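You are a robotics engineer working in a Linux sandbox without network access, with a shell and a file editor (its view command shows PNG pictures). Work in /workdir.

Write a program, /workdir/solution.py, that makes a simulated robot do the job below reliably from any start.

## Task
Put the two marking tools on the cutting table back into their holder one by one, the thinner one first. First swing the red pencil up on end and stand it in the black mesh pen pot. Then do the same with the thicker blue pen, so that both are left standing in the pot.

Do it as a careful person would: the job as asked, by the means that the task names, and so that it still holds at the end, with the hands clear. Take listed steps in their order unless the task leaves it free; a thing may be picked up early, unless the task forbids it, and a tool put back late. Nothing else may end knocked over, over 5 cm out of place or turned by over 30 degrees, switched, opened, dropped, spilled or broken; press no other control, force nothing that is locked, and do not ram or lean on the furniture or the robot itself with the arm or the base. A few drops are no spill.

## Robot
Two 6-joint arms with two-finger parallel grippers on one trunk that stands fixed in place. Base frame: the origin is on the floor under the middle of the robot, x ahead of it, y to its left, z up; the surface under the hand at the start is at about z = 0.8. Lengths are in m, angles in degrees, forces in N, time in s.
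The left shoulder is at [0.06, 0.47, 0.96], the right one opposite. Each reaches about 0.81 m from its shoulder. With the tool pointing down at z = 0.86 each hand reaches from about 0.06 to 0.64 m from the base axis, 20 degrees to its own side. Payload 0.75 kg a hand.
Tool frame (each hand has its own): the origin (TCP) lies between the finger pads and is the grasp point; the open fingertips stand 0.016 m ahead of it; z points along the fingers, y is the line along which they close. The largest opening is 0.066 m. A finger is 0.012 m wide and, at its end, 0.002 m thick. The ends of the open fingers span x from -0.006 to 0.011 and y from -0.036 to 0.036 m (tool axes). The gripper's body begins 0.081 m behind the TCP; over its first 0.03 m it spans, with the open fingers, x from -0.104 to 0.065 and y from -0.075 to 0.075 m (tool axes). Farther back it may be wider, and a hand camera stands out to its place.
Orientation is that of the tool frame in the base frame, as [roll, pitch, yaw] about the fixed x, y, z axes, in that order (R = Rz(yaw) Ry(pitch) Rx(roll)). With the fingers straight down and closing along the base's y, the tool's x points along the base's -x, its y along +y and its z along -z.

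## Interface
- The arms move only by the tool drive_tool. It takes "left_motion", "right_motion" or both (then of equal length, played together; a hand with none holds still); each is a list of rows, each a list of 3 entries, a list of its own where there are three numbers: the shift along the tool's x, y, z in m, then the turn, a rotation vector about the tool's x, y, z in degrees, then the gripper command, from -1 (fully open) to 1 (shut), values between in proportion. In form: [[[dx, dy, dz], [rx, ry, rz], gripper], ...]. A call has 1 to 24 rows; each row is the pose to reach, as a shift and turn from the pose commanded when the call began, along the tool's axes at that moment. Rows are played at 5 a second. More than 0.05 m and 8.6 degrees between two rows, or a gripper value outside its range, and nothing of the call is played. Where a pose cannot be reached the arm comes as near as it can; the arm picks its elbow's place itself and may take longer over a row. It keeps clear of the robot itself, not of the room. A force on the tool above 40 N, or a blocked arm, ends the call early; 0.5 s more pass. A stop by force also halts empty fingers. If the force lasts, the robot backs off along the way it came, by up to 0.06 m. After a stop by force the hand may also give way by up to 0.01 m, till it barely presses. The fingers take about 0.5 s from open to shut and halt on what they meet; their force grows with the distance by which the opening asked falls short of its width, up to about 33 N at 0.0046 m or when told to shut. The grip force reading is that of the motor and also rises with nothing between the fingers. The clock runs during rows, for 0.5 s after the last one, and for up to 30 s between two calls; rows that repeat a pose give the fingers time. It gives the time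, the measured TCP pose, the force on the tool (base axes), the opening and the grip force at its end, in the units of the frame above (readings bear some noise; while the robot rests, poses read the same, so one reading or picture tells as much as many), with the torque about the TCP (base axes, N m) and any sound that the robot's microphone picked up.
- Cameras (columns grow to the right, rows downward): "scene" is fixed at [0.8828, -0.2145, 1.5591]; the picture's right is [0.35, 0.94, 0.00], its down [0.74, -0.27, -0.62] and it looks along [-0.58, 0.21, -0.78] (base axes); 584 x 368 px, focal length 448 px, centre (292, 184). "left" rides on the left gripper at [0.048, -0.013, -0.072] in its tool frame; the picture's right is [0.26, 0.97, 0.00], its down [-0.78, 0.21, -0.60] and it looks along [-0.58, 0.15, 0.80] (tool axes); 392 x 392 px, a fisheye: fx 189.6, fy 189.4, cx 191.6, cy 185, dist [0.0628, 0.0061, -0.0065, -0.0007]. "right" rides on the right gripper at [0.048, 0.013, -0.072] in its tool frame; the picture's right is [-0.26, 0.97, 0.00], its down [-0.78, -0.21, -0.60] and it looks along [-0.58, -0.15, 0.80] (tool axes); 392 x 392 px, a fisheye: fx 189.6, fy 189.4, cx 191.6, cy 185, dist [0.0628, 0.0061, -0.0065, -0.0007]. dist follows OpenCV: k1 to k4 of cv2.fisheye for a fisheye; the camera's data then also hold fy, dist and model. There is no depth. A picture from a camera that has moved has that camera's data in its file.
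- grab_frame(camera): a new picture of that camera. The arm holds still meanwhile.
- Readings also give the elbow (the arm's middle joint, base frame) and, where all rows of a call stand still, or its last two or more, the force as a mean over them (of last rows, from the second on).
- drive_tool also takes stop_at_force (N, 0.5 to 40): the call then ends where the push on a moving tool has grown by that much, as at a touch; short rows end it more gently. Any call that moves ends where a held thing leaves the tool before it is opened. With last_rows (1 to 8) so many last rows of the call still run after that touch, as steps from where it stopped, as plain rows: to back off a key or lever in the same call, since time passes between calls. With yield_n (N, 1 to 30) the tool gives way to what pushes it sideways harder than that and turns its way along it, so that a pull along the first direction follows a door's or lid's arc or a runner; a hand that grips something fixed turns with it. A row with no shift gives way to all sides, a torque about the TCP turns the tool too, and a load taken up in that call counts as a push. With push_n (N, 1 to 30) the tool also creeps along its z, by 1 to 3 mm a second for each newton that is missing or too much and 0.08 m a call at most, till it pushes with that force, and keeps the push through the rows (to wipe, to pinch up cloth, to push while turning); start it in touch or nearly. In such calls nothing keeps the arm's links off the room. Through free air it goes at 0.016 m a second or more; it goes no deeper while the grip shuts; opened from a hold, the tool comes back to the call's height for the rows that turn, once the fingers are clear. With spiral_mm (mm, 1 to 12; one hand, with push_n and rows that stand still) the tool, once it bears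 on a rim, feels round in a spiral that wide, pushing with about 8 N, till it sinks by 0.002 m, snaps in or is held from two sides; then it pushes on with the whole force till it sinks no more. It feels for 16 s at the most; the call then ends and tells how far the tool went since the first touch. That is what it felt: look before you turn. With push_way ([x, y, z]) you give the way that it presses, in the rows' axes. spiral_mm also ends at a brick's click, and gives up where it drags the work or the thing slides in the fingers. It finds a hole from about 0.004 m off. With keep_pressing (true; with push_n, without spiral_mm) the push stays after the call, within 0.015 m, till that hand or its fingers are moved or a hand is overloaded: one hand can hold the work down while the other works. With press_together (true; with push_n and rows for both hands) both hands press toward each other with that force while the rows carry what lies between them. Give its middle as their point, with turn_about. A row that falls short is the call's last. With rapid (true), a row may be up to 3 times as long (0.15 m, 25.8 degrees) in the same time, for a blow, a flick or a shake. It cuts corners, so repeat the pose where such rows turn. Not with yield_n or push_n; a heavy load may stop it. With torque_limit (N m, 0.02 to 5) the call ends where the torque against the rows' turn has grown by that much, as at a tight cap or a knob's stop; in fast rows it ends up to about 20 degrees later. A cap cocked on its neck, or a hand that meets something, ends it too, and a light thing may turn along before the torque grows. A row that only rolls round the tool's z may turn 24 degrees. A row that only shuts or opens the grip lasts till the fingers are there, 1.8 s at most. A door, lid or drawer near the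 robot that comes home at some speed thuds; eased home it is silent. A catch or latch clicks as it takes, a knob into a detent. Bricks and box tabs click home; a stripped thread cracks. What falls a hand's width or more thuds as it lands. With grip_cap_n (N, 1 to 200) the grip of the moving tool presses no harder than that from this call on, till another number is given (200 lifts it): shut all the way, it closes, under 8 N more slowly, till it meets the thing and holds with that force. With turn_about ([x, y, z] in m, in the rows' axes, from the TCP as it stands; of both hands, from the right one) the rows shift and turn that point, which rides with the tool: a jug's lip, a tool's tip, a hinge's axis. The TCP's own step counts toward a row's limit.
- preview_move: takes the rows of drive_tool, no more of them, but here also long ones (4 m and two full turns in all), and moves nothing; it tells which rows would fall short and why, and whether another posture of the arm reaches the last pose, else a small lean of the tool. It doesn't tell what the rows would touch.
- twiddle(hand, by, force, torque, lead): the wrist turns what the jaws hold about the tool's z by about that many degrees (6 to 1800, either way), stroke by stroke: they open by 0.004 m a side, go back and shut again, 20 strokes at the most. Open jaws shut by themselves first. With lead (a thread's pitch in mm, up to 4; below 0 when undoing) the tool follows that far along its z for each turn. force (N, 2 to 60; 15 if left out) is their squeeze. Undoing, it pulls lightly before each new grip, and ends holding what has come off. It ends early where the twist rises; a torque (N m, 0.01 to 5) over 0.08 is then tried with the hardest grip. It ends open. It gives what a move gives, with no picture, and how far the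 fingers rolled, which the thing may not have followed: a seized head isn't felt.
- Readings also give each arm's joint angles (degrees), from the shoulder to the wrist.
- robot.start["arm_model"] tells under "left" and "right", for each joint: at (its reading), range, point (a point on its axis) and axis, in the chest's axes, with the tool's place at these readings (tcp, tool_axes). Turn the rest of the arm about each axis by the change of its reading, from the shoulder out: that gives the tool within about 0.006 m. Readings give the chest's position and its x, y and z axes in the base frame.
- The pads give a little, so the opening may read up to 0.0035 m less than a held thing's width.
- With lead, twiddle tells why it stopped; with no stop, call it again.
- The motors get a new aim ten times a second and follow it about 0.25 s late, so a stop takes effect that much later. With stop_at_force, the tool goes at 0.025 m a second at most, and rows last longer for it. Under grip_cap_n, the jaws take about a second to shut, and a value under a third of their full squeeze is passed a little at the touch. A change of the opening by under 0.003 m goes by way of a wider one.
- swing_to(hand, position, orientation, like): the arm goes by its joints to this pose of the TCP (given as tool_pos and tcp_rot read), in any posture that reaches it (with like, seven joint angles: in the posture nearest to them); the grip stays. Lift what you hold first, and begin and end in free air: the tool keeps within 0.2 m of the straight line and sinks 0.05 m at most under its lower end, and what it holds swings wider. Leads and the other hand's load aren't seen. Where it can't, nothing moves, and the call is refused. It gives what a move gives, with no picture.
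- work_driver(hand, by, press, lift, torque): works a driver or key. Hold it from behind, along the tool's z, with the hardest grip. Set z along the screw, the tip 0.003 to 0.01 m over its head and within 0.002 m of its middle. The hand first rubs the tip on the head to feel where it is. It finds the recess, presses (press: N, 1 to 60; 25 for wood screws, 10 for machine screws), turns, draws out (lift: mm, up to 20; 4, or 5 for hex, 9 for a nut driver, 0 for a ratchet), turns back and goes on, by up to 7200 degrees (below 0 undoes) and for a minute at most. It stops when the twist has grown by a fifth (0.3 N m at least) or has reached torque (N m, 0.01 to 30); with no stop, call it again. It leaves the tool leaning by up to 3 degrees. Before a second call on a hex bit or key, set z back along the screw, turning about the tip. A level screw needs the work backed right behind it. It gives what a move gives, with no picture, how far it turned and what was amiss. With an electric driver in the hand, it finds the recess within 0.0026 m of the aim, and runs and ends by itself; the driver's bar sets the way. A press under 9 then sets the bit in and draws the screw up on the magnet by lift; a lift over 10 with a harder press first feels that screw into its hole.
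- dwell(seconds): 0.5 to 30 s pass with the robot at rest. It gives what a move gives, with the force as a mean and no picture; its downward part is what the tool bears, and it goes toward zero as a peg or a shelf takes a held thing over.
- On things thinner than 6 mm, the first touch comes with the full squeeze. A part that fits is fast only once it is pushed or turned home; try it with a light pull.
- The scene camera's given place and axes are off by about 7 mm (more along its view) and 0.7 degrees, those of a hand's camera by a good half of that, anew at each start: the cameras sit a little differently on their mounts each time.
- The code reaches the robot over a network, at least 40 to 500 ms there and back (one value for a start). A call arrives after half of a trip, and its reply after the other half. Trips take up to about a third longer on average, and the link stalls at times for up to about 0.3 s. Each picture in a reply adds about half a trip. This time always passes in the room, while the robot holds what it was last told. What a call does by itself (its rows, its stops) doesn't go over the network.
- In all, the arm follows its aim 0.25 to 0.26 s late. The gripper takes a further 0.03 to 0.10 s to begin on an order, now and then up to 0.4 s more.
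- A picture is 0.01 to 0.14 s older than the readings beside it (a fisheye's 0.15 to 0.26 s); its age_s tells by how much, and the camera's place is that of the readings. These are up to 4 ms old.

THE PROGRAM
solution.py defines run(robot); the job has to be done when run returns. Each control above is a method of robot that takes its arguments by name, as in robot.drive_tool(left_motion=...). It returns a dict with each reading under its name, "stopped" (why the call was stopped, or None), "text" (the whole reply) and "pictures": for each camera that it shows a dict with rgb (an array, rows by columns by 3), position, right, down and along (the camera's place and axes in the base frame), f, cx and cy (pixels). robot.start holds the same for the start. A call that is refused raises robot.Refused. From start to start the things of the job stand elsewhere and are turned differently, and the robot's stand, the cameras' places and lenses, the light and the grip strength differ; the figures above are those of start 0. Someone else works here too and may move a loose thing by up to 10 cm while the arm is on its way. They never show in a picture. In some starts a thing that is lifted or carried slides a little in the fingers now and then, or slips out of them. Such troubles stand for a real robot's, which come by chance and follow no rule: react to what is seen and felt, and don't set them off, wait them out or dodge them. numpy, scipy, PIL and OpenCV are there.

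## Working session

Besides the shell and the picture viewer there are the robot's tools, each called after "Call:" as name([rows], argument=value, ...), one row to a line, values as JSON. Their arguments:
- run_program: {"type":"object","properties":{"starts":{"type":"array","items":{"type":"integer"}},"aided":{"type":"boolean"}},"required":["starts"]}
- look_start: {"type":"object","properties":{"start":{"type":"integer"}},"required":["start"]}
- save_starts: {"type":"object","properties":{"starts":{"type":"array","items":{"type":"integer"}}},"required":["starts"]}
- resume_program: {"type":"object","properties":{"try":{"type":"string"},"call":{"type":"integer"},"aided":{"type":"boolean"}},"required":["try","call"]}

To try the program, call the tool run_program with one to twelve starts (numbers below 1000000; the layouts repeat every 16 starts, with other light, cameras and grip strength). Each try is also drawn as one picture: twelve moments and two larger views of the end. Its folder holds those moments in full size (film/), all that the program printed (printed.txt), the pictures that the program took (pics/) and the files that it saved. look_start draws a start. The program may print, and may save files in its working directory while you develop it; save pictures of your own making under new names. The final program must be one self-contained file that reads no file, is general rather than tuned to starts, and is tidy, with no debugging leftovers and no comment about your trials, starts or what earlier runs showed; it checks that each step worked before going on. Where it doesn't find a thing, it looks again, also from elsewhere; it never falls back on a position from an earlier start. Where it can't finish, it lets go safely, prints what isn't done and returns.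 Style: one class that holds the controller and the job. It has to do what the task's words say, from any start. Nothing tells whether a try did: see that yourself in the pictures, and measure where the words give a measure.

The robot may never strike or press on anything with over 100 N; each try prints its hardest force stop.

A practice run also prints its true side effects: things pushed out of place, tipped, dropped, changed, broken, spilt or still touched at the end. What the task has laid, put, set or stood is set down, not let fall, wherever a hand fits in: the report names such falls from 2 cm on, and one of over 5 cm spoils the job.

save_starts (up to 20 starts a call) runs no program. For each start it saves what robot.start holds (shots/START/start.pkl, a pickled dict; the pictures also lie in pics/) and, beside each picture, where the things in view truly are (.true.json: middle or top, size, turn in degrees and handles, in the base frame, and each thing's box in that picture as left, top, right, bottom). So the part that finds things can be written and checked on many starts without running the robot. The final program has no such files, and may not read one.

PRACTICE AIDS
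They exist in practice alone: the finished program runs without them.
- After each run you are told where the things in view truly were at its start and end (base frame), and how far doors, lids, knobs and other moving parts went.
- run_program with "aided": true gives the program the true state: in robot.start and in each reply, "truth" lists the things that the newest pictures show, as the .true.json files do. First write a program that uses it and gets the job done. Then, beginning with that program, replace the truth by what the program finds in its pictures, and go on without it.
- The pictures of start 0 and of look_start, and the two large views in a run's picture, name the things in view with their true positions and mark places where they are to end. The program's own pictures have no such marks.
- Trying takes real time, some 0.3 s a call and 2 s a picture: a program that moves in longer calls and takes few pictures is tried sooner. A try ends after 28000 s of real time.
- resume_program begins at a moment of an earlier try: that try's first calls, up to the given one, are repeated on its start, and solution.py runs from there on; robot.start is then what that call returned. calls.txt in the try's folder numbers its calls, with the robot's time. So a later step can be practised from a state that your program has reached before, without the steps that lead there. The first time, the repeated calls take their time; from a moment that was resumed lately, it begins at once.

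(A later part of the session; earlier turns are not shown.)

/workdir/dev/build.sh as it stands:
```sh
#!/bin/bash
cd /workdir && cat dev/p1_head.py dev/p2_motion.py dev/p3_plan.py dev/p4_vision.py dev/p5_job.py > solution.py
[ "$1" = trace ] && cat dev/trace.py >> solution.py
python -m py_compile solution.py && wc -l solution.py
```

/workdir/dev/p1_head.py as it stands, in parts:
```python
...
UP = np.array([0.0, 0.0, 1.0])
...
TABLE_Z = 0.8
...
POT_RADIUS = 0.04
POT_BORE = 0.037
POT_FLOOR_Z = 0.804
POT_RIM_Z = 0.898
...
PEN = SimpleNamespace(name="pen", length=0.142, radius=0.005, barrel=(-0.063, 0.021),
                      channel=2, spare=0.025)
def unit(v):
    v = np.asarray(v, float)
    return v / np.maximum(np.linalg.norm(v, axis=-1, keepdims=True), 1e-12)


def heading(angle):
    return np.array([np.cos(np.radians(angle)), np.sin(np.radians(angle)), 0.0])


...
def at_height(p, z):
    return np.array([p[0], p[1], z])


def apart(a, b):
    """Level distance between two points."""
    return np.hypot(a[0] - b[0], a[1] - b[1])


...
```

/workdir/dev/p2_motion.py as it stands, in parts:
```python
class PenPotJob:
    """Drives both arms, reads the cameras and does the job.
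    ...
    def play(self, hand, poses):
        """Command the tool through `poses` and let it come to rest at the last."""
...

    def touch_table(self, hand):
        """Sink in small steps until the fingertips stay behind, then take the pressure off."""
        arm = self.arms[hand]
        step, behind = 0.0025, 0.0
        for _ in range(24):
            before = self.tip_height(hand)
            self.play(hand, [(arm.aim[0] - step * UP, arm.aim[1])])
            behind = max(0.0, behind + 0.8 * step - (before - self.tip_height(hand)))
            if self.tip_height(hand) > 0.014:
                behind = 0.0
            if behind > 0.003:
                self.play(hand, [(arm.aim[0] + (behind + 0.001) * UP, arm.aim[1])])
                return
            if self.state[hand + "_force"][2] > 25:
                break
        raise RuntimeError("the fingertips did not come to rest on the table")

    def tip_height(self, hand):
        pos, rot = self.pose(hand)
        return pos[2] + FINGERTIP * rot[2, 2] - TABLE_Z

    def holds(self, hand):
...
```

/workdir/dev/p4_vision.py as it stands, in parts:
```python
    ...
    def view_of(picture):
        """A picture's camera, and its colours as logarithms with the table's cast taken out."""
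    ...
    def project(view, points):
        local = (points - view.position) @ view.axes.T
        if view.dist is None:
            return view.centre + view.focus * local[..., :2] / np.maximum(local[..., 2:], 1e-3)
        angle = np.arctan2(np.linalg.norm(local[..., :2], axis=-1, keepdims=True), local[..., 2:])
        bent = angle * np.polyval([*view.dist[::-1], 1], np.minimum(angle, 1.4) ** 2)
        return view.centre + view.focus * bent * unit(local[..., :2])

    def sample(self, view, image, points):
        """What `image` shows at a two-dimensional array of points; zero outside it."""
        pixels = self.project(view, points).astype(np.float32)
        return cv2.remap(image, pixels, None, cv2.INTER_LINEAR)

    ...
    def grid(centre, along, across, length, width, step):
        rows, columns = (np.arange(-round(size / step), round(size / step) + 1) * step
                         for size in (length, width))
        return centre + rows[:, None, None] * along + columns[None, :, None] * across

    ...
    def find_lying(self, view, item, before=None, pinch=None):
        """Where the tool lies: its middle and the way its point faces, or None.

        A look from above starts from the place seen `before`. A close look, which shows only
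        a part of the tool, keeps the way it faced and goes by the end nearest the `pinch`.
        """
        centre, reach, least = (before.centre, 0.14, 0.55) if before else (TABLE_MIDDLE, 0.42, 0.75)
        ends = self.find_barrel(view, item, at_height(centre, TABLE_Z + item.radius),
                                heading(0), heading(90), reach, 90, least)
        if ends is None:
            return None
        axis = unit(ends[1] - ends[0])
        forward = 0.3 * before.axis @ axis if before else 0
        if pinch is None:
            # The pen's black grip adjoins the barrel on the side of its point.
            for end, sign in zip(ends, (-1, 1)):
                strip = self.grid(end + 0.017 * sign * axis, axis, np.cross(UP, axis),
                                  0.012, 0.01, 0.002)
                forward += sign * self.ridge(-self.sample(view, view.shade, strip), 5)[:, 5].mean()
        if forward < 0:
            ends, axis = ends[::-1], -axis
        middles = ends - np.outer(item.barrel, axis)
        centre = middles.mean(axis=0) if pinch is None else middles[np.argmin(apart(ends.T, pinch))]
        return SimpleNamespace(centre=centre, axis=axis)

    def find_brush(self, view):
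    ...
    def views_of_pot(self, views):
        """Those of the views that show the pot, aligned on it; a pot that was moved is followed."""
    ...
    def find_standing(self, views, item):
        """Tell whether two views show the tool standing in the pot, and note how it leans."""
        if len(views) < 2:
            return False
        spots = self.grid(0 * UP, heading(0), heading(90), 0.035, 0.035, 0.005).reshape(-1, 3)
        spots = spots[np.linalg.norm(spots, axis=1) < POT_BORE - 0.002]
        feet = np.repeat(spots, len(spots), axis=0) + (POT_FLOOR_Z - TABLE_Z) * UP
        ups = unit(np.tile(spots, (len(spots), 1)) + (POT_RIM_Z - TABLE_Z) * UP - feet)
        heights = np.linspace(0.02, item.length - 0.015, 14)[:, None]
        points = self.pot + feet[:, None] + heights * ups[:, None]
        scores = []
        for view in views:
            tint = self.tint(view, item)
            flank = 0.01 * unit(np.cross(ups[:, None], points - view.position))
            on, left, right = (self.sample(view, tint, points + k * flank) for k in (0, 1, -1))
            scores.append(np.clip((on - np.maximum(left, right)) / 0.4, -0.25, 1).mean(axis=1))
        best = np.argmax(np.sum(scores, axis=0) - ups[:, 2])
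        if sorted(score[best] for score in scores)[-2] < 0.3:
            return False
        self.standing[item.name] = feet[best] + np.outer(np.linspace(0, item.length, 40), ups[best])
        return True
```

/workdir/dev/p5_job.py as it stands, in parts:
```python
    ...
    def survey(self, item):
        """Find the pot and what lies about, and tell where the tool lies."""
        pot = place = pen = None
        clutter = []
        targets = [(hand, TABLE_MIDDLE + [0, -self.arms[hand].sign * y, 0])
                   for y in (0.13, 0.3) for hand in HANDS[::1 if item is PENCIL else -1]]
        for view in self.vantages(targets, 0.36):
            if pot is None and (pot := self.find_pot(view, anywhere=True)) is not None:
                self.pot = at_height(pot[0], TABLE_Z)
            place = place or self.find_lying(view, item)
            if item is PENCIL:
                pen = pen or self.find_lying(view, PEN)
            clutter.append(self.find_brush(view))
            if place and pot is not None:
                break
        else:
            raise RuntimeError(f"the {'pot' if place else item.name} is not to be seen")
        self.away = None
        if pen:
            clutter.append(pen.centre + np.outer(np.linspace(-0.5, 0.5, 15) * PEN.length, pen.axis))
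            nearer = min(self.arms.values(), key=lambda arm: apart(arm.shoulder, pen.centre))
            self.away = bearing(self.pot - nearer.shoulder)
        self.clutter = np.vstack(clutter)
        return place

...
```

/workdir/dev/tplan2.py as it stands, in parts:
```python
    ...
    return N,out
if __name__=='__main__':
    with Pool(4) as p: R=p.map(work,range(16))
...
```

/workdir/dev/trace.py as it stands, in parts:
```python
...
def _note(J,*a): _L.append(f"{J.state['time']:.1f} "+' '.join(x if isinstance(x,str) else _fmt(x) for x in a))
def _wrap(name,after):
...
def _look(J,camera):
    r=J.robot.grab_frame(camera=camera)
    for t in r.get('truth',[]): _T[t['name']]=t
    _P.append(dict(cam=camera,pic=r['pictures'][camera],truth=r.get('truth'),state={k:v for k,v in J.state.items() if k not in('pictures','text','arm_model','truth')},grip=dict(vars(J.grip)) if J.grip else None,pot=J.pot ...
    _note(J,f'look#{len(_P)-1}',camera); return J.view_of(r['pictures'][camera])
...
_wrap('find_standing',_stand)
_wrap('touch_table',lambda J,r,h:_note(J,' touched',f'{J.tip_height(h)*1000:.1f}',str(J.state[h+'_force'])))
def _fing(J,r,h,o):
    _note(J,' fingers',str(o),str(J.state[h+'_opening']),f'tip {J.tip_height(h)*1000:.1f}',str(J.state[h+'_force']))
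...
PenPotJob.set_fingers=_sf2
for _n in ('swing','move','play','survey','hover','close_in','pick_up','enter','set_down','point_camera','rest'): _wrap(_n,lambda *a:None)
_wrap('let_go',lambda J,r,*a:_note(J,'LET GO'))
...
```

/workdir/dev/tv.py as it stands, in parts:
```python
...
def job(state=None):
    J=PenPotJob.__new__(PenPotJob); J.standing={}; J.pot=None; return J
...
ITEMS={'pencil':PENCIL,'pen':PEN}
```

```bash
cd /workdir && cut -c1-190 runs/010_start28/notes.txt | grep -v "standing\|look#" | sed -n 1,110p
```

```text
1.6  pot [[504, -158, 806], [504, -160, 896]]
1.6  lying pencil place[503, 100, 804] -135 true [514, 89, 804] 44.0 z[0.8, 0.808]
1.6  lying pen place[559, -299, 805] -60 true [568, -308, 805] -61.0 z[0.8, 0.81]
1.6 PLAN grip right way 45 roll 0 axis 30/0 len 132 drift [0, 0, 0] cost 3.5 [54, 56, 50, -6, 44, -168]
14.5  pot None
14.5  lying pencil place[517, 103, 804] -138 true [514, 89, 804] 44.0 z[0.8, 0.808]
16.6  lying pencil place[516, 95, 804] -138 true [514, 89, 804] 44.0 z[0.8, 0.808]
18.1  lying pencil place[574, 48, 804] -140 true [543, 15, 804] 43.0 z[0.8, 0.808]
20.4 PLAN grip right way 40 roll -10 axis 30/0 len 132 drift [0, 0, 0] cost 2.9 [50, 60, 44, -18, 49, -165]
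23.2 FAIL in play the right arm was stopped: stopped in row 4 (right hand): the force on the tool passed its limit at 40 N (the readings are from after the stop); the c
24.5 LET GO
24.5  pot [[504, -158, 806], [504, -160, 896]]
36.7  pot [[504, -158, 806], [504, -160, 896]]
36.7  pot [[514, -174, 806], [512, -172, 896]]
44.9  pot [[504, -158, 806], [504, -160, 896]]
44.9  pot [[514, -174, 806], [512, -172, 896]]
44.9  pot [[516, -148, 806], [514, -152, 896]]
48.7  pot [[514, -174, 806], [512, -172, 896]]
48.7  pot [[516, -148, 806], [514, -152, 896]]
48.7  pot [[504, -158, 806], [504, -160, 896]]
48.7  pot [[504, -158, 806], [504, -160, 896]]
48.7  lying pencil place[532, 26, 804] -136 true [543, 15, 804] 43.0 z[0.8, 0.808]
48.7  lying pen place[559, -300, 805] -61 true [568, -308, 805] -61.0 z[0.8, 0.81]
48.7 PLAN grip right way 44 roll -20 axis 20/0 len 132 drift [0, 0, 0] cost 3.7 [54, 57, 49, -26, 59, -164]
57.5  pot None
57.5  lying pencil place[549, 28, 804] -139 true [543, 15, 804] 43.0 z[0.8, 0.808]
59.5  lying pencil place[546, 21, 804] -139 true [543, 15, 804] 43.0 z[0.8, 0.808]
62.1  lying pencil place[545, 18, 804] -139 true [543, 15, 804] 43.0 z[0.8, 0.808]
76.8  touched 11.2 [-8.6, -12.9, -4.0]
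76.8  lying pencil place[544, 18, 804] -139 true [543, 15, 804] 43.0 z[0.8, 0.808]
78.5  fingers 0.018 0.018 tip 11.6 [1.1, 1.7, -1.0]
82.6  touched 10.8 [3.5, 5.4, -2.7]
84.1  fingers 0 0.0 tip 10.8 [7.4, 8.9, -1.2]
84.1 FAIL in pick_up the fingers missed the pencil
85.5  fingers 0.032 0.032 tip 10.8 [6.9, 8.5, -1.8]
88.0 LET GO
88.0  pot [[504, -158, 806], [504, -160, 896]]
100.7  pot [[504, -158, 806], [504, -160, 896]]
100.7  pot [[514, -174, 806], [512, -172, 896]]
108.8  pot [[504, -158, 806], [504, -160, 896]]
108.8  pot [[514, -174, 806], [512, -172, 896]]
108.8  pot [[516, -150, 806], [514, -152, 896]]
112.6  pot [[514, -174, 806], [512, -172, 896]]
112.6  pot [[516, -150, 806], [514, -152, 896]]
112.6  pot [[504, -158, 806], [504, -160, 896]]
112.6  pot [[504, -158, 806], [504, -160, 896]]
112.6  lying pencil place[532, 26, 804] -136 true [543, 15, 804] 43.0 z[0.8, 0.808]
112.6  lying pen place[559, -300, 805] -61 true [568, -308, 805] -61.0 z[0.8, 0.81]
112.6 PLAN grip right way 44 roll -20 axis 20/0 len 132 drift [0, 0, 0] cost 3.7 [54, 57, 49, -26, 59, -164]
121.4  pot None
121.4  lying pencil place[548, 28, 804] -138 true [543, 15, 804] 43.0 z[0.8, 0.808]
123.5  lying pencil place[546, 21, 804] -139 true [543, 15, 804] 43.0 z[0.8, 0.808]
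127.0  lying pencil place[545, 19, 804] -139 true [543, 15, 804] 43.0 z[0.8, 0.808]
137.7  touched 7.3 [-8.0, -8.4, 5.7]
137.7  lying pencil place[545, 18, 804] -139 true [543, 15, 804] 43.0 z[0.8, 0.808]
139.3  fingers 0.018 0.0178 tip 6.8 [-6.8, -8.2, 3.8]
143.5  touched 4.0 [-9.5, -11.2, 5.7]
144.9  fingers 0 0.0052 tip 3.9 [6.8, 9.5, 5.9]
147.0  pot [[504, -158, 806], [504, -160, 896]]
158.5 PRESENT plan az 55 way 20 lean 20 spot [0, 0, 51] cost 1.4 q [24, 6, 109, 94, 29, -106]
158.5  pot [[514, -172, 806], [510, -168, 896]]
158.5  pot [[504, -158, 806], [504, -160, 896]]
158.5  fit 2 True
158.5  measured 2 grip right way 44 roll -20 axis 18/-0 len 135 drift [-8, 10, -1] cost 3.7 foot-pot [-7, 3, 141] err [2, -4, -7]
161.4  pot [[514, -172, 806], [510, -168, 896]]
161.4  pot [[504, -158, 806], [504, -160, 896]]
161.4  fit 2 True
161.4  measured 2 grip right way 44 roll -20 axis 18/-1 len 136 drift [-10, 13, -2] cost 3.7 foot-pot [-1, 2, 118] err [1, -2, -9]
163.5  pot [[514, -172, 806], [510, -170, 896]]
163.5  pot [[504, -158, 806], [504, -160, 896]]
163.5  fit 2 True
163.5  measured 2 grip right way 44 roll -20 axis 18/-1 len 136 drift [-10, 14, -2] cost 3.7 foot-pot [0, 2, 83] err [1, -1, -11]
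168.1  before release foot-pot [-16, -6, 4] true [527, -160, 893] -155.0 z[0.811, 0.975] true [568, -308, 805] -61.0 z[0.8, 0.81] true [515, -163, 849] -23.0 z[0.8, 0.898]
169.7  fingers 0.032 0.0324 tip 130.8 [-4.3, -0.5, 5.2]
181.2  pot [[514, -172, 806], [510, -168, 896]]
181.2  pot [[504, -158, 806], [504, -160, 896]]
181.2  pot [[504, -158, 806], [504, -160, 896]]
181.2  lying pen place[559, -299, 805] -61 true [568, -308, 805] -61.0 z[0.8, 0.81]
181.2 PLAN grip right way 119 roll 0 axis 20/0 len 117 drift [0, 0, 0] cost 0.1 [7, 53, 55, 19, 81, 63]
186.0  pot None
186.0  lying pen place[576, -300, 805] -64 true [568, -308, 805] -61.0 z[0.8, 0.81]
188.0  lying pen place[575, -301, 805] -64 true [568, -308, 805] -61.0 z[0.8, 0.81]
189.5  lying pen place[575, -302, 805] -64 true [568, -308, 805] -61.0 z[0.8, 0.81]
202.1  touched 1.7 [-0.3, 0.0, 7.1]
202.1  lying pen place[575, -302, 805] -64 true [568, -308, 805] -61.0 z[0.8, 0.81]
203.6  fingers 0.018 0.0187 tip 1.8 [-23.5, -2.2, 2.4]
206.7  touched 1.7 [-19.1, -3.0, 3.9]
208.2  fingers 0 0.0082 tip 1.5 [22.6, 2.0, 9.4]
211.4 FAIL in play the right arm was stopped: stopped in row 7 (right hand): the held thing left the tool; the commanded pose is now the measured one
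213.0  fingers 0.032 0.032 tip 84.8 [21.5, 1.9, 2.5]
214.8 LET GO
214.8  pot None
223.4  pot None
223.4  pot [[514, -174, 806], [512, -172, 896]]
231.4  pot None
231.4  pot [[514, -174, 806], [512, -172, 896]]
231.4  pot [[516, -148, 806], [514, -152, 896]]
235.1  pot [[514, -174, 806], [512, -172, 896]]
235.1  pot [[516, -148, 806], [514, -152, 896]]
235.1  pot [[504, -158, 806], [504, -160, 896]]
235.1  pot [[504, -158, 806], [504, -160, 896]]
235.1  lying pen place[570, -301, 805] -61 true [579, -310, 805] -62.0 z[0.8, 0.81]
235.1 PLAN grip right way 119 roll 0 axis 20/0 len 117 drift [0, 0, 0] cost 0.5 [7, 56, 49, 19, 84, 64]
240.2  pot None
240.2  lying pen place[586, -303, 805] -64 true [579, -310, 805] -62.0 z[0.8, 0.81]
240.2 PLAN grip right way 116 roll 0 axis 10/0 len 117 drift [0, 0, 0] cost -1.4 [9, 55, 49, 10, 79, 71]
241.9  pot None
241.9  lying pen place[587, -303, 805] -64 true [579, -310, 805] -62.0 z[0.8, 0.81]
244.0  lying pen place[585, -303, 805] -64 true [579, -310, 805] -62.0 z[0.8, 0.81]
245.4  lying pen place[585, -304, 805] -64 true [579, -310, 805] -62.0 z[0.8, 0.81]
```

```bash
cd /workdir && cat > dev/tv10.py <<'EOF'
from tv import *
L=pickle.load(open('../runs/010_start33/log.pkl','rb'))
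J=job(); tiles=[]
for i in (39,40,41,42,45,46):
    e=L[i]; v=J.view_of(e['pic']); c=J.project(v,np.array([.551,-.081,.88]))
    x,y=int(c[0]),int(c[1]); im=cv2.copyMakeBorder(e['pic']['rgb'],80,80,80,80,cv2.BORDER_CONSTANT)[y+20:y+140,x+20:x+140]
    tiles.append(cv2.resize(im,None,fx=5,fy=5,interpolation=cv2.INTER_CUBIC))
cv2.imwrite('/tmp/m.png',np.vstack([np.hstack(tiles[:3]),np.hstack(tiles[3:])])[...,::-1])
EOF
cd dev && python tv10.py
```

```text
(no output)
```

View /tmp/m.png

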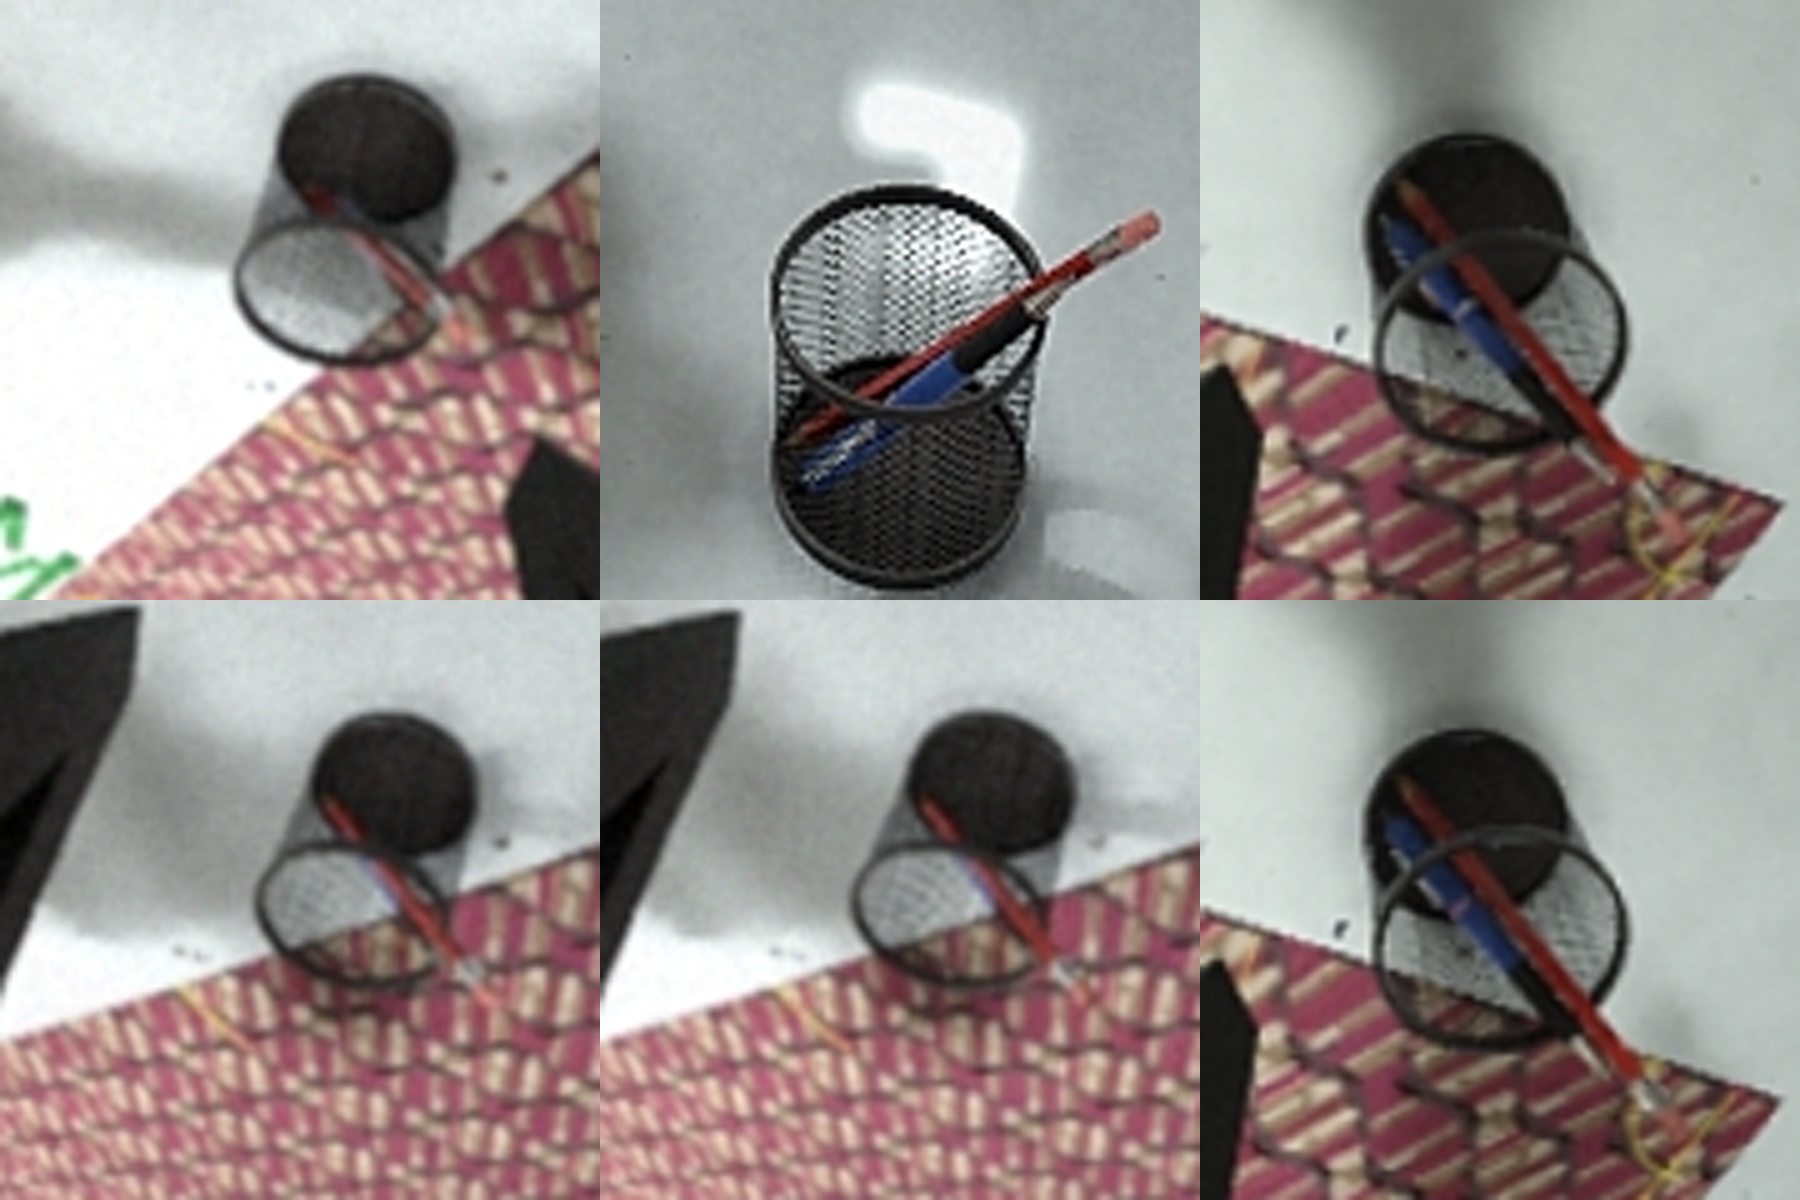

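```bash
cd /workdir/dev && cat > tv11.py <<'EOF'
from tv import *
import re
from multiprocessing import Pool
def old(self,views,item):
    spots = self.grid(0 * UP, heading(0), heading(90), 0.035, 0.035, 0.005).reshape(-1, 3)
    spots = spots[np.linalg.norm(spots, axis=1) < POT_BORE - 0.002]
    feet = np.repeat(spots, len(spots), axis=0) + (POT_FLOOR_Z - TABLE_Z) * UP
    ups = unit(np.tile(spots, (len(spots), 1)) + (POT_RIM_Z - TABLE_Z) * UP - feet)
    res=[]
    for mode in ('old','new'):
        tops=[]
        spans=[np.linspace(0.02, item.length - 0.015, 14)] if mode=='old' else [item.length/2+s*np.linspace(item.barrel[0]+.005,item.barrel[1]-.005,12) for s in (1,-1)]
        for heights in spans:
            points = self.pot + feet[:, None] + heights[:,None] * ups[:, None]
            scores = []
            for view in views:
                tint = self.tint(view, item)
                flank = 0.01 * unit(np.cross(ups[:, None], points - view.position))
                on, left, right = (self.sample(view, tint, points + k * flank) for k in (0, 1, -1))
                scores.append(np.clip((on - np.maximum(left, right)) / (0.4 if mode=='old' else 0.3), -0.25, 1).mean(axis=1))
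            second=np.sort(scores,axis=0)[-2]
            tot=np.sum(scores, axis=0) - ups[:, 2] if mode=='old' else np.sum(scores,axis=0)+2*second-ups[:,2]
            best = np.argmax(tot)
            tops.append((tot[best],second[best],[round(float(s[best]),2) for s in scores],feet[best]+ups[best]*item.length/2))
        res.append(max(tops,key=lambda t:t[0]))
    return res
def work(d):
    L=pickle.load(open(d+'/log.pkl','rb')); J=job(); ids=[]; out=[]; T={}; done=set()
    for l in open(d+'/notes.txt'):
        m=re.search(r'look#(\d+)',l)
        if m:
            i=int(m.group(1)); ids.append(i)
            for t in L[i]['truth'] or []: T[t['name']]=t
        if 'LET GO' in l or 'fingers 0.032' in l: ids=[]
        if 'PLAN' in l: ids=[]
        m=re.search(r' standing (\w+) (\d)',l)
        if m and len(ids)>1:
            J.pot=L[ids[-1]]['pot']; views=[]
            for i in ids:
                v=J.view_of(L[i]['pic']); views=[o for o in views if apart(o.position,v.position)>.05]+[v]
            views=J.views_of_pot(views)
            if len(views)<2: continue
            for name in ('pencil','pen'):
                if (name,tuple(ids)) in done: continue
                done.add((name,tuple(ids)))
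                c=np.array(T[name]['centre']); pos=c[2]>.85
                o,n=old(J,views,ITEMS[name]); rel=c-at_height(T['pen pot']['centre'],.8)
                out.append((pos,name,o[1],n[1],f"{d.split('/')[-1]} {name} {ids} old {o[2]} new {n[2]} err {np.linalg.norm(o[3]-rel)*1000:.0f} {np.linalg.norm(n[3]-rel)*1000:.0f}",np.linalg.norm(o[3]-rel),np.linalg.norm(n[3]-rel)))
    return out
if __name__=='__main__':
    ds=[d for d in sorted(glob.glob('/workdir/runs/0*_start*')) if d.split('/')[-1][:3] in sys.argv[1:]]
    with Pool(2) as p: R=sum(p.map(work,ds),[])
    for name in ('pencil','pen'):
        P=sorted([r for r in R if r[0] and r[1]==name],key=lambda r:r[3]); N=sorted([r for r in R if not r[0] and r[1]==name],key=lambda r:-r[3])
        print(name,len(P),len(N),'mean err',np.mean([r[5] for r in P]),np.mean([r[6] for r in P]))
        print(' new pos',np.array([r[3] for r in P]).round(2))
        for r in P[:8]: print('  +',r[4])
        for r in N[:4]: print('  -',r[4])
EOF
time OMP_NUM_THREADS=1 python tv11.py 007 008 010
```

```text
multiprocessing.pool.RemoteTraceback: 
"""
Traceback (most recent call last):
  File "/workdir/dev/tv11.py", line 47, in work
    o,n=old(J,views,ITEMS[name]); rel=c-at_height(T['pen pot']['centre'],.8)
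                                                  ~~~~~~~~~~~~^^^^^^^^^^
KeyError: 'centre'
"""

The above exception was the direct cause of the following exception:

Traceback (most recent call last):
  File "/workdir/dev/tv11.py", line 52, in <module>
    with Pool(2) as p: R=sum(p.map(work,ds),[])
                             ~~~~~^^^^^^^^^
KeyError: 'centre'

real	0m23.206s
user	0m28.982s
sys	0m2.607s
```

```bash
cd /workdir/dev && sed -i "s/for t in L\[i\]\['truth'\] or \[\]: T\[t\['name'\]\]=t/T.update({t['name']:t for t in L[i]['truth'] or [] if 'centre' in t})/" tv11.py && sed -i "s/    for t in r.get('truth',\[\]): _T\[t\['name'\]\]=t/    _T.update({t['name']:t for t in r.get('truth',[]) if 'centre' in t and 'yaw' in t})/" trace.py && grep -n "_T.update" trace.py; time OMP_NUM_THREADS=1 python tv11.py 007 008 010
```

```text
30:    _T.update({t['name']:t for t in r.get('truth',[]) if 'centre' in t and 'yaw' in t})
pencil 105 27 mean err 0.003256229958630495 0.0034302316117541935
 new pos [0.12 0.16 0.16 0.32 0.34 0.37 0.41 0.44 0.45 0.45 0.47 0.51 0.52 0.57 0.57 0.59 0.59 0.6  0.6  0.6  0.61 0.63 0.64 0.65 0.65 0.66 0.7  0.72 0.74 0.75 0.76 0.76 0.76
 0.77 0.77 0.78 0.79 0.8  0.81 0.81 0.82 0.84 0.84 0.85 0.85 0.87 0.88 0.89 0.89 0.89 0.89 0.89 0.9  0.9  0.9  0.9  0.9  0.91 0.91 0.91 0.92 0.92 0.93 0.93 0.94 0.94
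 0.94 0.94 0.94 0.94 0.94 0.95 0.95 0.95 0.95 0.95 0.95 0.95 0.95 0.95 0.95 0.96 0.96 0.96 0.97 0.97 0.97 0.97 0.97 0.97 0.98 0.98 0.98 0.98 0.98 0.98 0.98 0.98 0.98
 0.99 0.99 0.99 0.99 1.   1.  ]
  + 008_start24 pencil [30, 31] old [1.0, -0.01] new [0.87, 0.12] err 32 4
  + 008_start25 pencil [81, 82] old [0.98, 0.05] new [0.85, 0.16] err 6 4
  + 008_start19 pencil [29, 30] old [0.86, 0.14] new [0.94, 0.16] err 2 2
  + 008_start26 pencil [28, 29] old [0.27, 0.92] new [0.32, 1.0] err 6 6
  + 007_start1 pencil [14, 15] old [0.91, 0.19] new [0.85, 0.34] err 0 2
  + 008_start22 pencil [60, 61] old [0.71, 0.29] new [0.88, 0.37] err 3 2
  + 008_start25 pencil [54, 55] old [0.93, 0.31] new [0.97, 0.41] err 3 3
  + 010_start32 pencil [29, 30, 31] old [0.98, 0.3] new [0.91, 0.44] err 3 6
  - 010_start33 pencil [7, 8, 9] old [0.01, 0.01, 0.06] new [-0.01, 0.11, 0.1] err 295 294
  - 010_start33 pencil [7, 8, 9, 10] old [0.08, 0.09, -0.01] new [0.11, 0.1, -0.01] err 294 294
  - 010_start28 pencil [4, 5, 6] old [0.05, -0.0, 0.06] new [-0.07, 0.06, 0.07] err 179 182
  - 010_start28 pencil [4, 5, 6, 7] old [-0.03, 0.04, 0.02] new [0.06, 0.07, -0.07] err 183 182
pen 68 64 mean err 0.00583653395029685 0.004971069720947178
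 new pos [-0.    0.01  0.02  0.02  0.02  0.02  0.03  0.08  0.1   0.11  0.14  0.2   0.25  0.43  0.55  0.58  0.58  0.61  0.65  0.69  0.7   0.72  0.74  0.76  0.76  0.78  0.8   0.8
  0.8   0.81  0.82  0.84  0.84  0.84  0.84  0.84  0.85  0.85  0.85  0.86  0.86  0.86  0.86  0.86  0.86  0.86  0.86  0.86  0.86  0.87  0.87  0.87  0.87  0.87  0.87  0.88
  0.88  0.88  0.89  0.89  0.9   0.92  0.92  0.92  0.95  1.    1.    1.  ]
  + 010_start22 pen [39, 40] old [0.67, -0.0] new [0.97, -0.0] err 9 16
  + 007_start0 pen [29, 30] old [0.01, 0.83] new [0.01, 0.98] err 8 10
  + 010_start33 pen [62, 63] old [0.99, 0.0] new [1.0, 0.02] err 5 7
  + 010_start33 pen [39, 40] old [0.01, 1.0] new [0.02, 1.0] err 5 7
  + 010_start33 pen [50, 51] old [1.0, 0.0] new [1.0, 0.02] err 5 7
  + 010_start33 pen [44, 45] old [1.0, 0.01] new [1.0, 0.02] err 5 6
  + 010_start33 pen [68, 69] old [0.99, 0.01] new [1.0, 0.03] err 5 6
  + 010_start28 pen [55, 56] old [0.02, 0.76] new [0.08, 0.89] err 11 4
  - 008_start25 pen [26, 27, 28, 29] old [-0.0, -0.0, -0.0] new [-0.0, 0.04, 0.01] err 151 154
  - 008_start25 pen [63, 64, 65] old [-0.01, 0.07, -0.0] new [-0.0, 0.13, 0.01] err 106 116
  - 008_start25 pen [63, 64, 65, 66] old [0.08, -0.0, -0.0] new [0.13, 0.01, 0.0] err 107 116
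  - 008_start25 pen [26, 27, 28] old [0.0, -0.0, -0.0] new [0.01, -0.0, 0.01] err 163 164
real	1m44.517s
user	2m51.641s
sys	0m16.929s
```

```bash
cd /workdir/dev && sed -i 's/for r in P\[:8\]/for r in P[:18]/' tv11.py && time OMP_NUM_THREADS=1 python tv11.py 010 | grep -v "^ [01]\.\| new pos"
```

```text
pencil 52 9 mean err 0.0031689052111129046 0.0034592215821404077
  + 010_start32 pencil [29, 30, 31] old [0.98, 0.3] new [0.91, 0.44] err 3 6
  + 010_start32 pencil [29, 30] old [0.98, 0.29] new [0.91, 0.45] err 3 6
  + 010_start32 pencil [29, 30, 31, 32] old [0.98, 0.29] new [0.9, 0.45] err 3 6
  + 010_start32 pencil [14, 15] old [0.88, 0.35] new [0.94, 0.52] err 1 4
  + 010_start22 pencil [15, 16] old [0.89, 0.4] new [0.88, 0.57] err 3 5
  + 010_start22 pencil [22, 23] old [0.44, 0.99] new [0.57, 0.89] err 1 2
  + 010_start33 pencil [24, 25] old [0.45, 0.93] new [0.59, 0.95] err 4 4
  + 010_start22 pencil [39, 40] old [0.88, 0.47] new [0.94, 0.6] err 4 4
  + 010_start33 pencil [39, 40] old [0.56, 0.88] new [0.74, 0.96] err 5 5
  + 010_start33 pencil [56, 57] old [0.85, 0.61] new [0.95, 0.75] err 3 3
  + 010_start33 pencil [68, 69] old [0.85, 0.61] new [0.94, 0.76] err 3 3
  + 010_start33 pencil [62, 63] old [0.85, 0.63] new [0.95, 0.76] err 5 5
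  + 010_start33 pencil [50, 51] old [0.85, 0.62] new [0.94, 0.77] err 5 5
  + 010_start33 pencil [44, 45] old [0.85, 0.61] new [0.95, 0.77] err 3 3
  + 010_start28 pencil [55, 56, 57, 58, 59] old [0.69, 0.8, 0.62] new [0.76, 0.88, 0.81] err 4 4
  + 010_start28 pencil [55, 56, 57, 58] old [0.69, 0.8, 0.62] new [0.76, 0.88, 0.81] err 4 4
  + 010_start28 pencil [55, 56] old [0.76, 0.86] new [0.84, 0.95] err 3 3
  + 010_start28 pencil [30, 31] old [0.75, 0.89] new [0.85, 0.97] err 1 1
  - 010_start33 pencil [7, 8, 9] old [0.01, 0.01, 0.06] new [-0.01, 0.11, 0.1] err 295 294
  - 010_start33 pencil [7, 8, 9, 10] old [0.08, 0.09, -0.01] new [0.11, 0.1, -0.01] err 294 294
  - 010_start28 pencil [4, 5, 6] old [0.05, -0.0, 0.06] new [-0.07, 0.06, 0.07] err 179 182
  - 010_start28 pencil [4, 5, 6, 7] old [-0.03, 0.04, 0.02] new [0.06, 0.07, -0.07] err 183 182
pen 41 20 mean err 0.0049813653399838845 0.0046978707887039735
  0.87  0.88  0.88  0.88  0.89  0.89  0.9   0.92  0.92  0.92  1.    1.    1.  ]
  + 010_start22 pen [39, 40] old [0.67, -0.0] new [0.97, -0.0] err 9 16
  + 010_start33 pen [62, 63] old [0.99, 0.0] new [1.0, 0.02] err 5 7
  + 010_start33 pen [39, 40] old [0.01, 1.0] new [0.02, 1.0] err 5 7
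  + 010_start33 pen [50, 51] old [1.0, 0.0] new [1.0, 0.02] err 5 7
  + 010_start33 pen [44, 45] old [1.0, 0.01] new [1.0, 0.02] err 5 6
  + 010_start33 pen [68, 69] old [0.99, 0.01] new [1.0, 0.03] err 5 6
  + 010_start28 pen [55, 56] old [0.02, 0.76] new [0.08, 0.89] err 11 4
  + 010_start33 pen [56, 57] old [1.0, 0.01] new [0.83, 0.11] err 7 9
  + 010_start30 pen [31, 32] old [0.06, 1.0] new [0.8, 0.61] err 3 3
  + 010_start30 pen [31, 32, 33] old [0.5, 0.37, 0.47] new [0.8, 0.61, 0.89] err 3 3
  + 010_start30 pen [31, 32, 33, 34] old [0.43, 0.47, 0.37] new [0.8, 0.89, 0.37] err 1 3
  + 010_start30 pen [31, 32, 33, 34, 35] old [0.43, 0.47, 0.37] new [0.8, 0.89, 0.38] err 1 3
  + 010_start32 pen [29, 30, 31] old [0.64, 0.59] new [0.87, 0.82] err 7 12
  + 010_start32 pen [29, 30, 31, 32] old [0.64, 0.6] new [0.87, 0.85] err 7 12
  + 010_start32 pen [29, 30] old [0.64, 0.59] new [0.87, 0.85] err 7 12
  + 010_start33 pen [56, 57, 58, 59] old [-0.01, 0.06, 1.0] new [0.08, 0.91, 0.85] err 6 5
  + 010_start33 pen [62, 63, 64] old [1.0, -0.01, 0.07] new [0.86, -0.01, 0.93] err 8 3
  + 010_start33 pen [56, 57, 58] old [1.0, -0.01, 0.06] new [0.86, 0.08, 0.91] err 6 5
  - 010_start23 pen [15, 16] old [-0.0, 0.0] new [0.0, 0.0] err 144 144
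  - 010_start22 pen [22, 23] old [-0.0, 0.0] new [0.0, 0.0] err 176 177
  - 010_start28 pen [4, 5] old [-0.0, 0.31] new [0.0, 0.58] err 156 156
  - 010_start28 pen [4, 5, 6] old [-0.0, 0.31, 0.0] new [0.0, 0.58, 0.0] err 156 156
real	1m3.017s
user	1m19.271s
sys	0m7.438s
```

```bash
cd /workdir && cat > /tmp/edit3.py <<'EOF'
def sub(path, old, new):
    s=open(path).read(); assert s.count(old)==1,(path,old,s.count(old)); open(path,'w').write(s.replace(old,new))
sub('dev/p4_vision.py','''        heights = np.linspace(0.02, item.length - 0.015, 14)[:, None]
        points = self.pot + feet[:, None] + heights * ups[:, None]
''','''        barrel = np.linspace(item.barrel[0] + 0.005, item.barrel[1] - 0.005, 12)
        either_way_up = item.length / 2 + np.r_[barrel, -barrel]
        points = self.pot + feet[:, None] + either_way_up[:, None] * ups[:, None]
''')
sub('dev/p4_vision.py','''            scores.append(np.clip((on - np.maximum(left, right)) / 0.4, -0.25, 1).mean(axis=1))
        best = np.argmax(np.sum(scores, axis=0) - ups[:, 2])
        if sorted(score[best] for score in scores)[-2] < 0.3:
            return False
''','''            contrast = np.clip((on - np.maximum(left, right)) / 0.3, -0.25, 1)
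            scores.append(contrast.reshape(-1, 2, len(barrel)).mean(axis=2))
        second = np.sort(scores, axis=0)[-2]
        total = np.sum(scores, axis=0) + 2 * second - ups[:, 2:]
        best, way_up = np.unravel_index(total.argmax(), total.shape)
        if second[best, way_up] < 0.35:
            return False
''')
sub('dev/p4_vision.py','''        return SimpleNamespace(centre=centre, axis=axis)
''','''        points = centre + np.outer(np.linspace(-0.5, 0.5, 15) * item.length, axis)
        if self.pot is not None and apart(points.T, self.pot).min() < POT_RADIUS / 2:
            return None
        return SimpleNamespace(centre=centre, axis=axis, points=points)
''')
sub('dev/p4_vision.py','''"""Where the tool lies: its middle and the way its point faces, or None.''','''"""Where the tool lies outside the pot: its middle and the way its point faces, or None.''')
sub('dev/p5_job.py','''clutter.append(pen.centre + np.outer(np.linspace(-0.5, 0.5, 15) * PEN.length, pen.axis))''','''clutter.append(pen.points)''')
s=open('dev/p2_motion.py').read()
a=s.index('    def touch_table('); b=s.index('    def tip_height(')
s=s[:a]+'''    def touch_table(self, hand):
        """Sink in small steps until the fingertips stay behind, then take the pressure off.

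        Friction also holds the arm back, so a halt has to last the longer the higher it comes.
        """
        arm = self.arms[hand]
        step, behind = 0.0025, 0.0
        for _ in range(28):
            before = self.tip_height(hand)
            self.play(hand, [(arm.aim[0] - step * UP, arm.aim[1])])
            height, push = self.tip_height(hand), self.state[hand + "_force"][2]
            sunk = before - height
            behind = behind + step - sunk if sunk < 0.7 * step and push > 2 else 0.0
            if behind > 0.0035 + 2 * max(0.0, height - 0.007):
                self.play(hand, [(arm.aim[0] + behind * UP, arm.aim[1])])
                return
            if push > 25:
                break
        raise RuntimeError("the fingertips did not come to rest on the table")

'''+s[b:]
open('dev/p2_motion.py','w').write(s)
sub('dev/trace.py','''_wrap('touch_table',lambda J,r,h:_note(J,' touched',f'{J.tip_height(h)*1000:.1f}',str(J.state[h+'_force'])))
''','''_ST=[]
def _step(J,r,h,*a): _ST.append(f"{J.tip_height(h)*1000:.1f}/{J.state[h+'_force'][2]:.0f}")
_tt=PenPotJob.touch_table
def _tt2(J,h):
    _ST.clear(); _step(J,0,h)
    try: _tt(J,h)
    finally: _note(J,' touched',' '.join(_ST))
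PenPotJob.touch_table=_tt2
_wrap('play',_step)
''')
sub('dev/trace.py',"('swing','move','play',","('swing','move','touch_table',")
EOF
python /tmp/edit3.py && dev/build.sh trace
```

```text
1120 solution.py
```

Call:
run_program(starts=[28,33,34,35,44,60,16,17], aided=true)

```text
start 28: the program ran to its end; ended at 215 s after 164 calls; force stops 0; side effects: none; picture: runs/011_start28/film.png
truly, at the start (base frame, m): pencil middle [0.514, 0.089, 0.804], turned 44.0 degrees; pen pot top [0.515, -0.163, 0.804], turned -23.0 degrees; pen middle [0.568, -0.308, 0.805], turned -61.0 degrees; pen pot middle [0.515, -0.163, 0.849], turned -23.0 degrees; clothes brush middle [0.34, 0.355, 0.816], turned -78.0 degrees
truly, at the end (base frame, m): pencil middle [0.518, -0.146, 0.875], turned -124.0 degrees; pen pot top [0.515, -0.163, 0.804], turned -23.0 degrees; pen middle [0.533, -0.15, 0.87], turned 80.0 degrees; clothes brush middle [0.34, 0.355, 0.816], turned -78.0 degrees; pen pot middle [0.515, -0.163, 0.849], turned -23.0 degrees
the right arm was stopped: stopped in row 7 (right hand): the held thing left the tool; the commanded pose is now the measured one
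The pencil stands in the pot.
The pen stands in the pot.

start 33: the program ran to its end; ended at 174 s after 110 calls; force stops 0; side effects: none; picture: runs/011_start33/film.png
truly, at the start (base frame, m): pencil middle [0.335, 0.044, 0.804], turned 36.0 degrees; pen middle [0.474, -0.172, 0.805], turned 170.0 degrees; clothes brush middle [0.34, 0.305, 0.816], turned -78.0 degrees; pen pot middle [0.551, -0.081, 0.849], turned -17.0 degrees
truly, at the end (base frame, m): pencil middle [0.553, -0.066, 0.875], turned -104.0 degrees; pen pot top [0.551, -0.081, 0.804], turned -17.0 degrees; pen middle [0.56, -0.078, 0.864], turned 75.0 degrees; clothes brush middle [0.34, 0.305, 0.816], turned -78.0 degrees
The pencil stands in the pot.
The pen stands in the pot.

start 34: the program ran to its end; ended at 211 s after 160 calls; force stops 0; side effects: none; picture: runs/011_start34/film.png
truly, at the start (base frame, m): pencil middle [0.436, 0.053, 0.804], turned 97.0 degrees; pen middle [0.477, -0.158, 0.805], turned -20.0 degrees; pen pot middle [0.556, 0.063, 0.849], turned 31.0 degrees; clothes brush middle [0.34, 0.405, 0.816], turned -78.0 degrees; curved ruler middle [0.777, 0.376, 0.801], turned -97.0 degrees
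truly, at the end (base frame, m): pencil middle [0.57, 0.075, 0.876], turned 19.0 degrees; pen pot top [0.557, 0.063, 0.804], turned 32.0 degrees; pen middle [0.566, 0.06, 0.864], turned 31.0 degrees; clothes brush middle [0.34, 0.405, 0.816], turned -78.0 degrees
the right arm was stopped: stopped in row 6 (right hand): the held thing left the tool; the commanded pose is now the measured one
The pencil stands in the pot.
The pen stands in the pot.

start 35: the program ran to its end; ended at 311 s after 207 calls; force stops 0; side effects: none; picture: runs/011_start35/film.png
truly, at the start (base frame, m): pencil middle [0.584, 0.193, 0.804], turned -98.0 degrees; pen pot top [0.477, 0.123, 0.804], turned 135.0 degrees; pen middle [0.409, -0.135, 0.805], turned 120.0 degrees; pen pot middle [0.477, 0.123, 0.849], turned 135.0 degrees; clothes brush middle [0.34, 0.455, 0.816], turned -78.0 degrees
truly, at the end (base frame, m): pencil middle [0.493, 0.114, 0.876], turned -175.0 degrees; pen pot top [0.477, 0.123, 0.804], turned 135.0 degrees; pen middle [0.481, 0.129, 0.863], turned -175.0 degrees; clothes brush middle [0.34, 0.455, 0.816], turned -78.0 degrees; pen pot middle [0.477, 0.123, 0.849], turned 135.0 degrees
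the fingers missed the pencil
the right hand cannot stand the pen in the pot
The pencil stands in the pot.
The pen stands in the pot.

start 44: the program ran to its end; ended at 156 s after 123 calls; force stops 0; side effects: none; picture: runs/011_start44/film.png
truly, at the start (base frame, m): pencil middle [0.514, 0.089, 0.804], turned 44.0 degrees; pen middle [0.568, -0.308, 0.805], turned -61.0 degrees; pen pot middle [0.515, -0.163, 0.849], turned -23.0 degrees; clothes brush middle [0.34, 0.355, 0.816], turned -78.0 degrees
truly, at the end (base frame, m): pencil middle [0.526, -0.151, 0.875], turned -145.0 degrees; pen pot top [0.515, -0.163, 0.804], turned -23.0 degrees; pen middle [0.527, -0.167, 0.864], turned 44.0 degrees; clothes brush middle [0.34, 0.355, 0.816], turned -78.0 degrees; pen pot middle [0.515, -0.163, 0.849], turned -23.0 degrees
The pencil stands in the pot.
The pen stands in the pot.

start 60: the program ran to its end; ended at 174 s after 129 calls; force stops 0; side effects: none; picture: runs/011_start60/film.png
truly, at the start (base frame, m): pencil middle [0.514, 0.089, 0.804], turned 44.0 degrees; pen pot top [0.515, -0.163, 0.804], turned -23.0 degrees; pen middle [0.568, -0.308, 0.805], turned -61.0 degrees; pen pot middle [0.515, -0.163, 0.849], turned -23.0 degrees; clothes brush middle [0.34, 0.355, 0.816], turned -78.0 degrees
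truly, at the end (base frame, m): pencil middle [0.532, -0.165, 0.875], turned -163.0 degrees; pen pot top [0.515, -0.163, 0.804], turned -23.0 degrees; pen middle [0.531, -0.151, 0.869], turned -6.0 degrees; clothes brush middle [0.34, 0.355, 0.816], turned -78.0 degrees; pen pot middle [0.515, -0.163, 0.849], turned -23.0 degrees
The pencil stands in the pot.
The pen stands in the pot.

start 16: the program ran to its end; ended at 255 s after 155 calls; force stops 0; side effects: none; picture: runs/011_start16/film.png
truly, at the start (base frame, m): pencil middle [0.457, 0.178, 0.804], turned 149.0 degrees; pen middle [0.502, -0.246, 0.805], turned 155.0 degrees; pen pot middle [0.53, 0.022, 0.849], turned 161.0 degrees; clothes brush middle [0.34, 0.355, 0.816], turned -78.0 degrees
truly, at the end (base frame, m): pencil middle [0.537, 0.007, 0.876], turned 138.0 degrees; pen pot top [0.53, 0.022, 0.804], turned 161.0 degrees; pen middle [0.538, 0.02, 0.863], turned -47.0 degrees; clothes brush middle [0.34, 0.355, 0.816], turned -78.0 degrees
the fingers missed the pencil
The pencil stands in the pot.
The pen stands in the pot.

start 17: the program ran to its end; ended at 153 s after 113 calls; force stops 0; side effects: none; picture: runs/011_start17/film.png
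truly, at the start (base frame, m): pencil middle [0.335, 0.044, 0.804], turned 36.0 degrees; pen middle [0.474, -0.172, 0.805], turned 170.0 degrees; pen pot middle [0.551, -0.081, 0.849], turned -17.0 degrees; clothes brush middle [0.34, 0.305, 0.816], turned -78.0 degrees
truly, at the end (base frame, m): pencil middle [0.554, -0.067, 0.875], turned -107.0 degrees; pen pot top [0.551, -0.082, 0.804], turned -18.0 degrees; pen middle [0.563, -0.079, 0.864], turned 80.0 degrees; clothes brush middle [0.34, 0.305, 0.816], turned -78.0 degrees
The pencil stands in the pot.
The pen stands in the pot.
```

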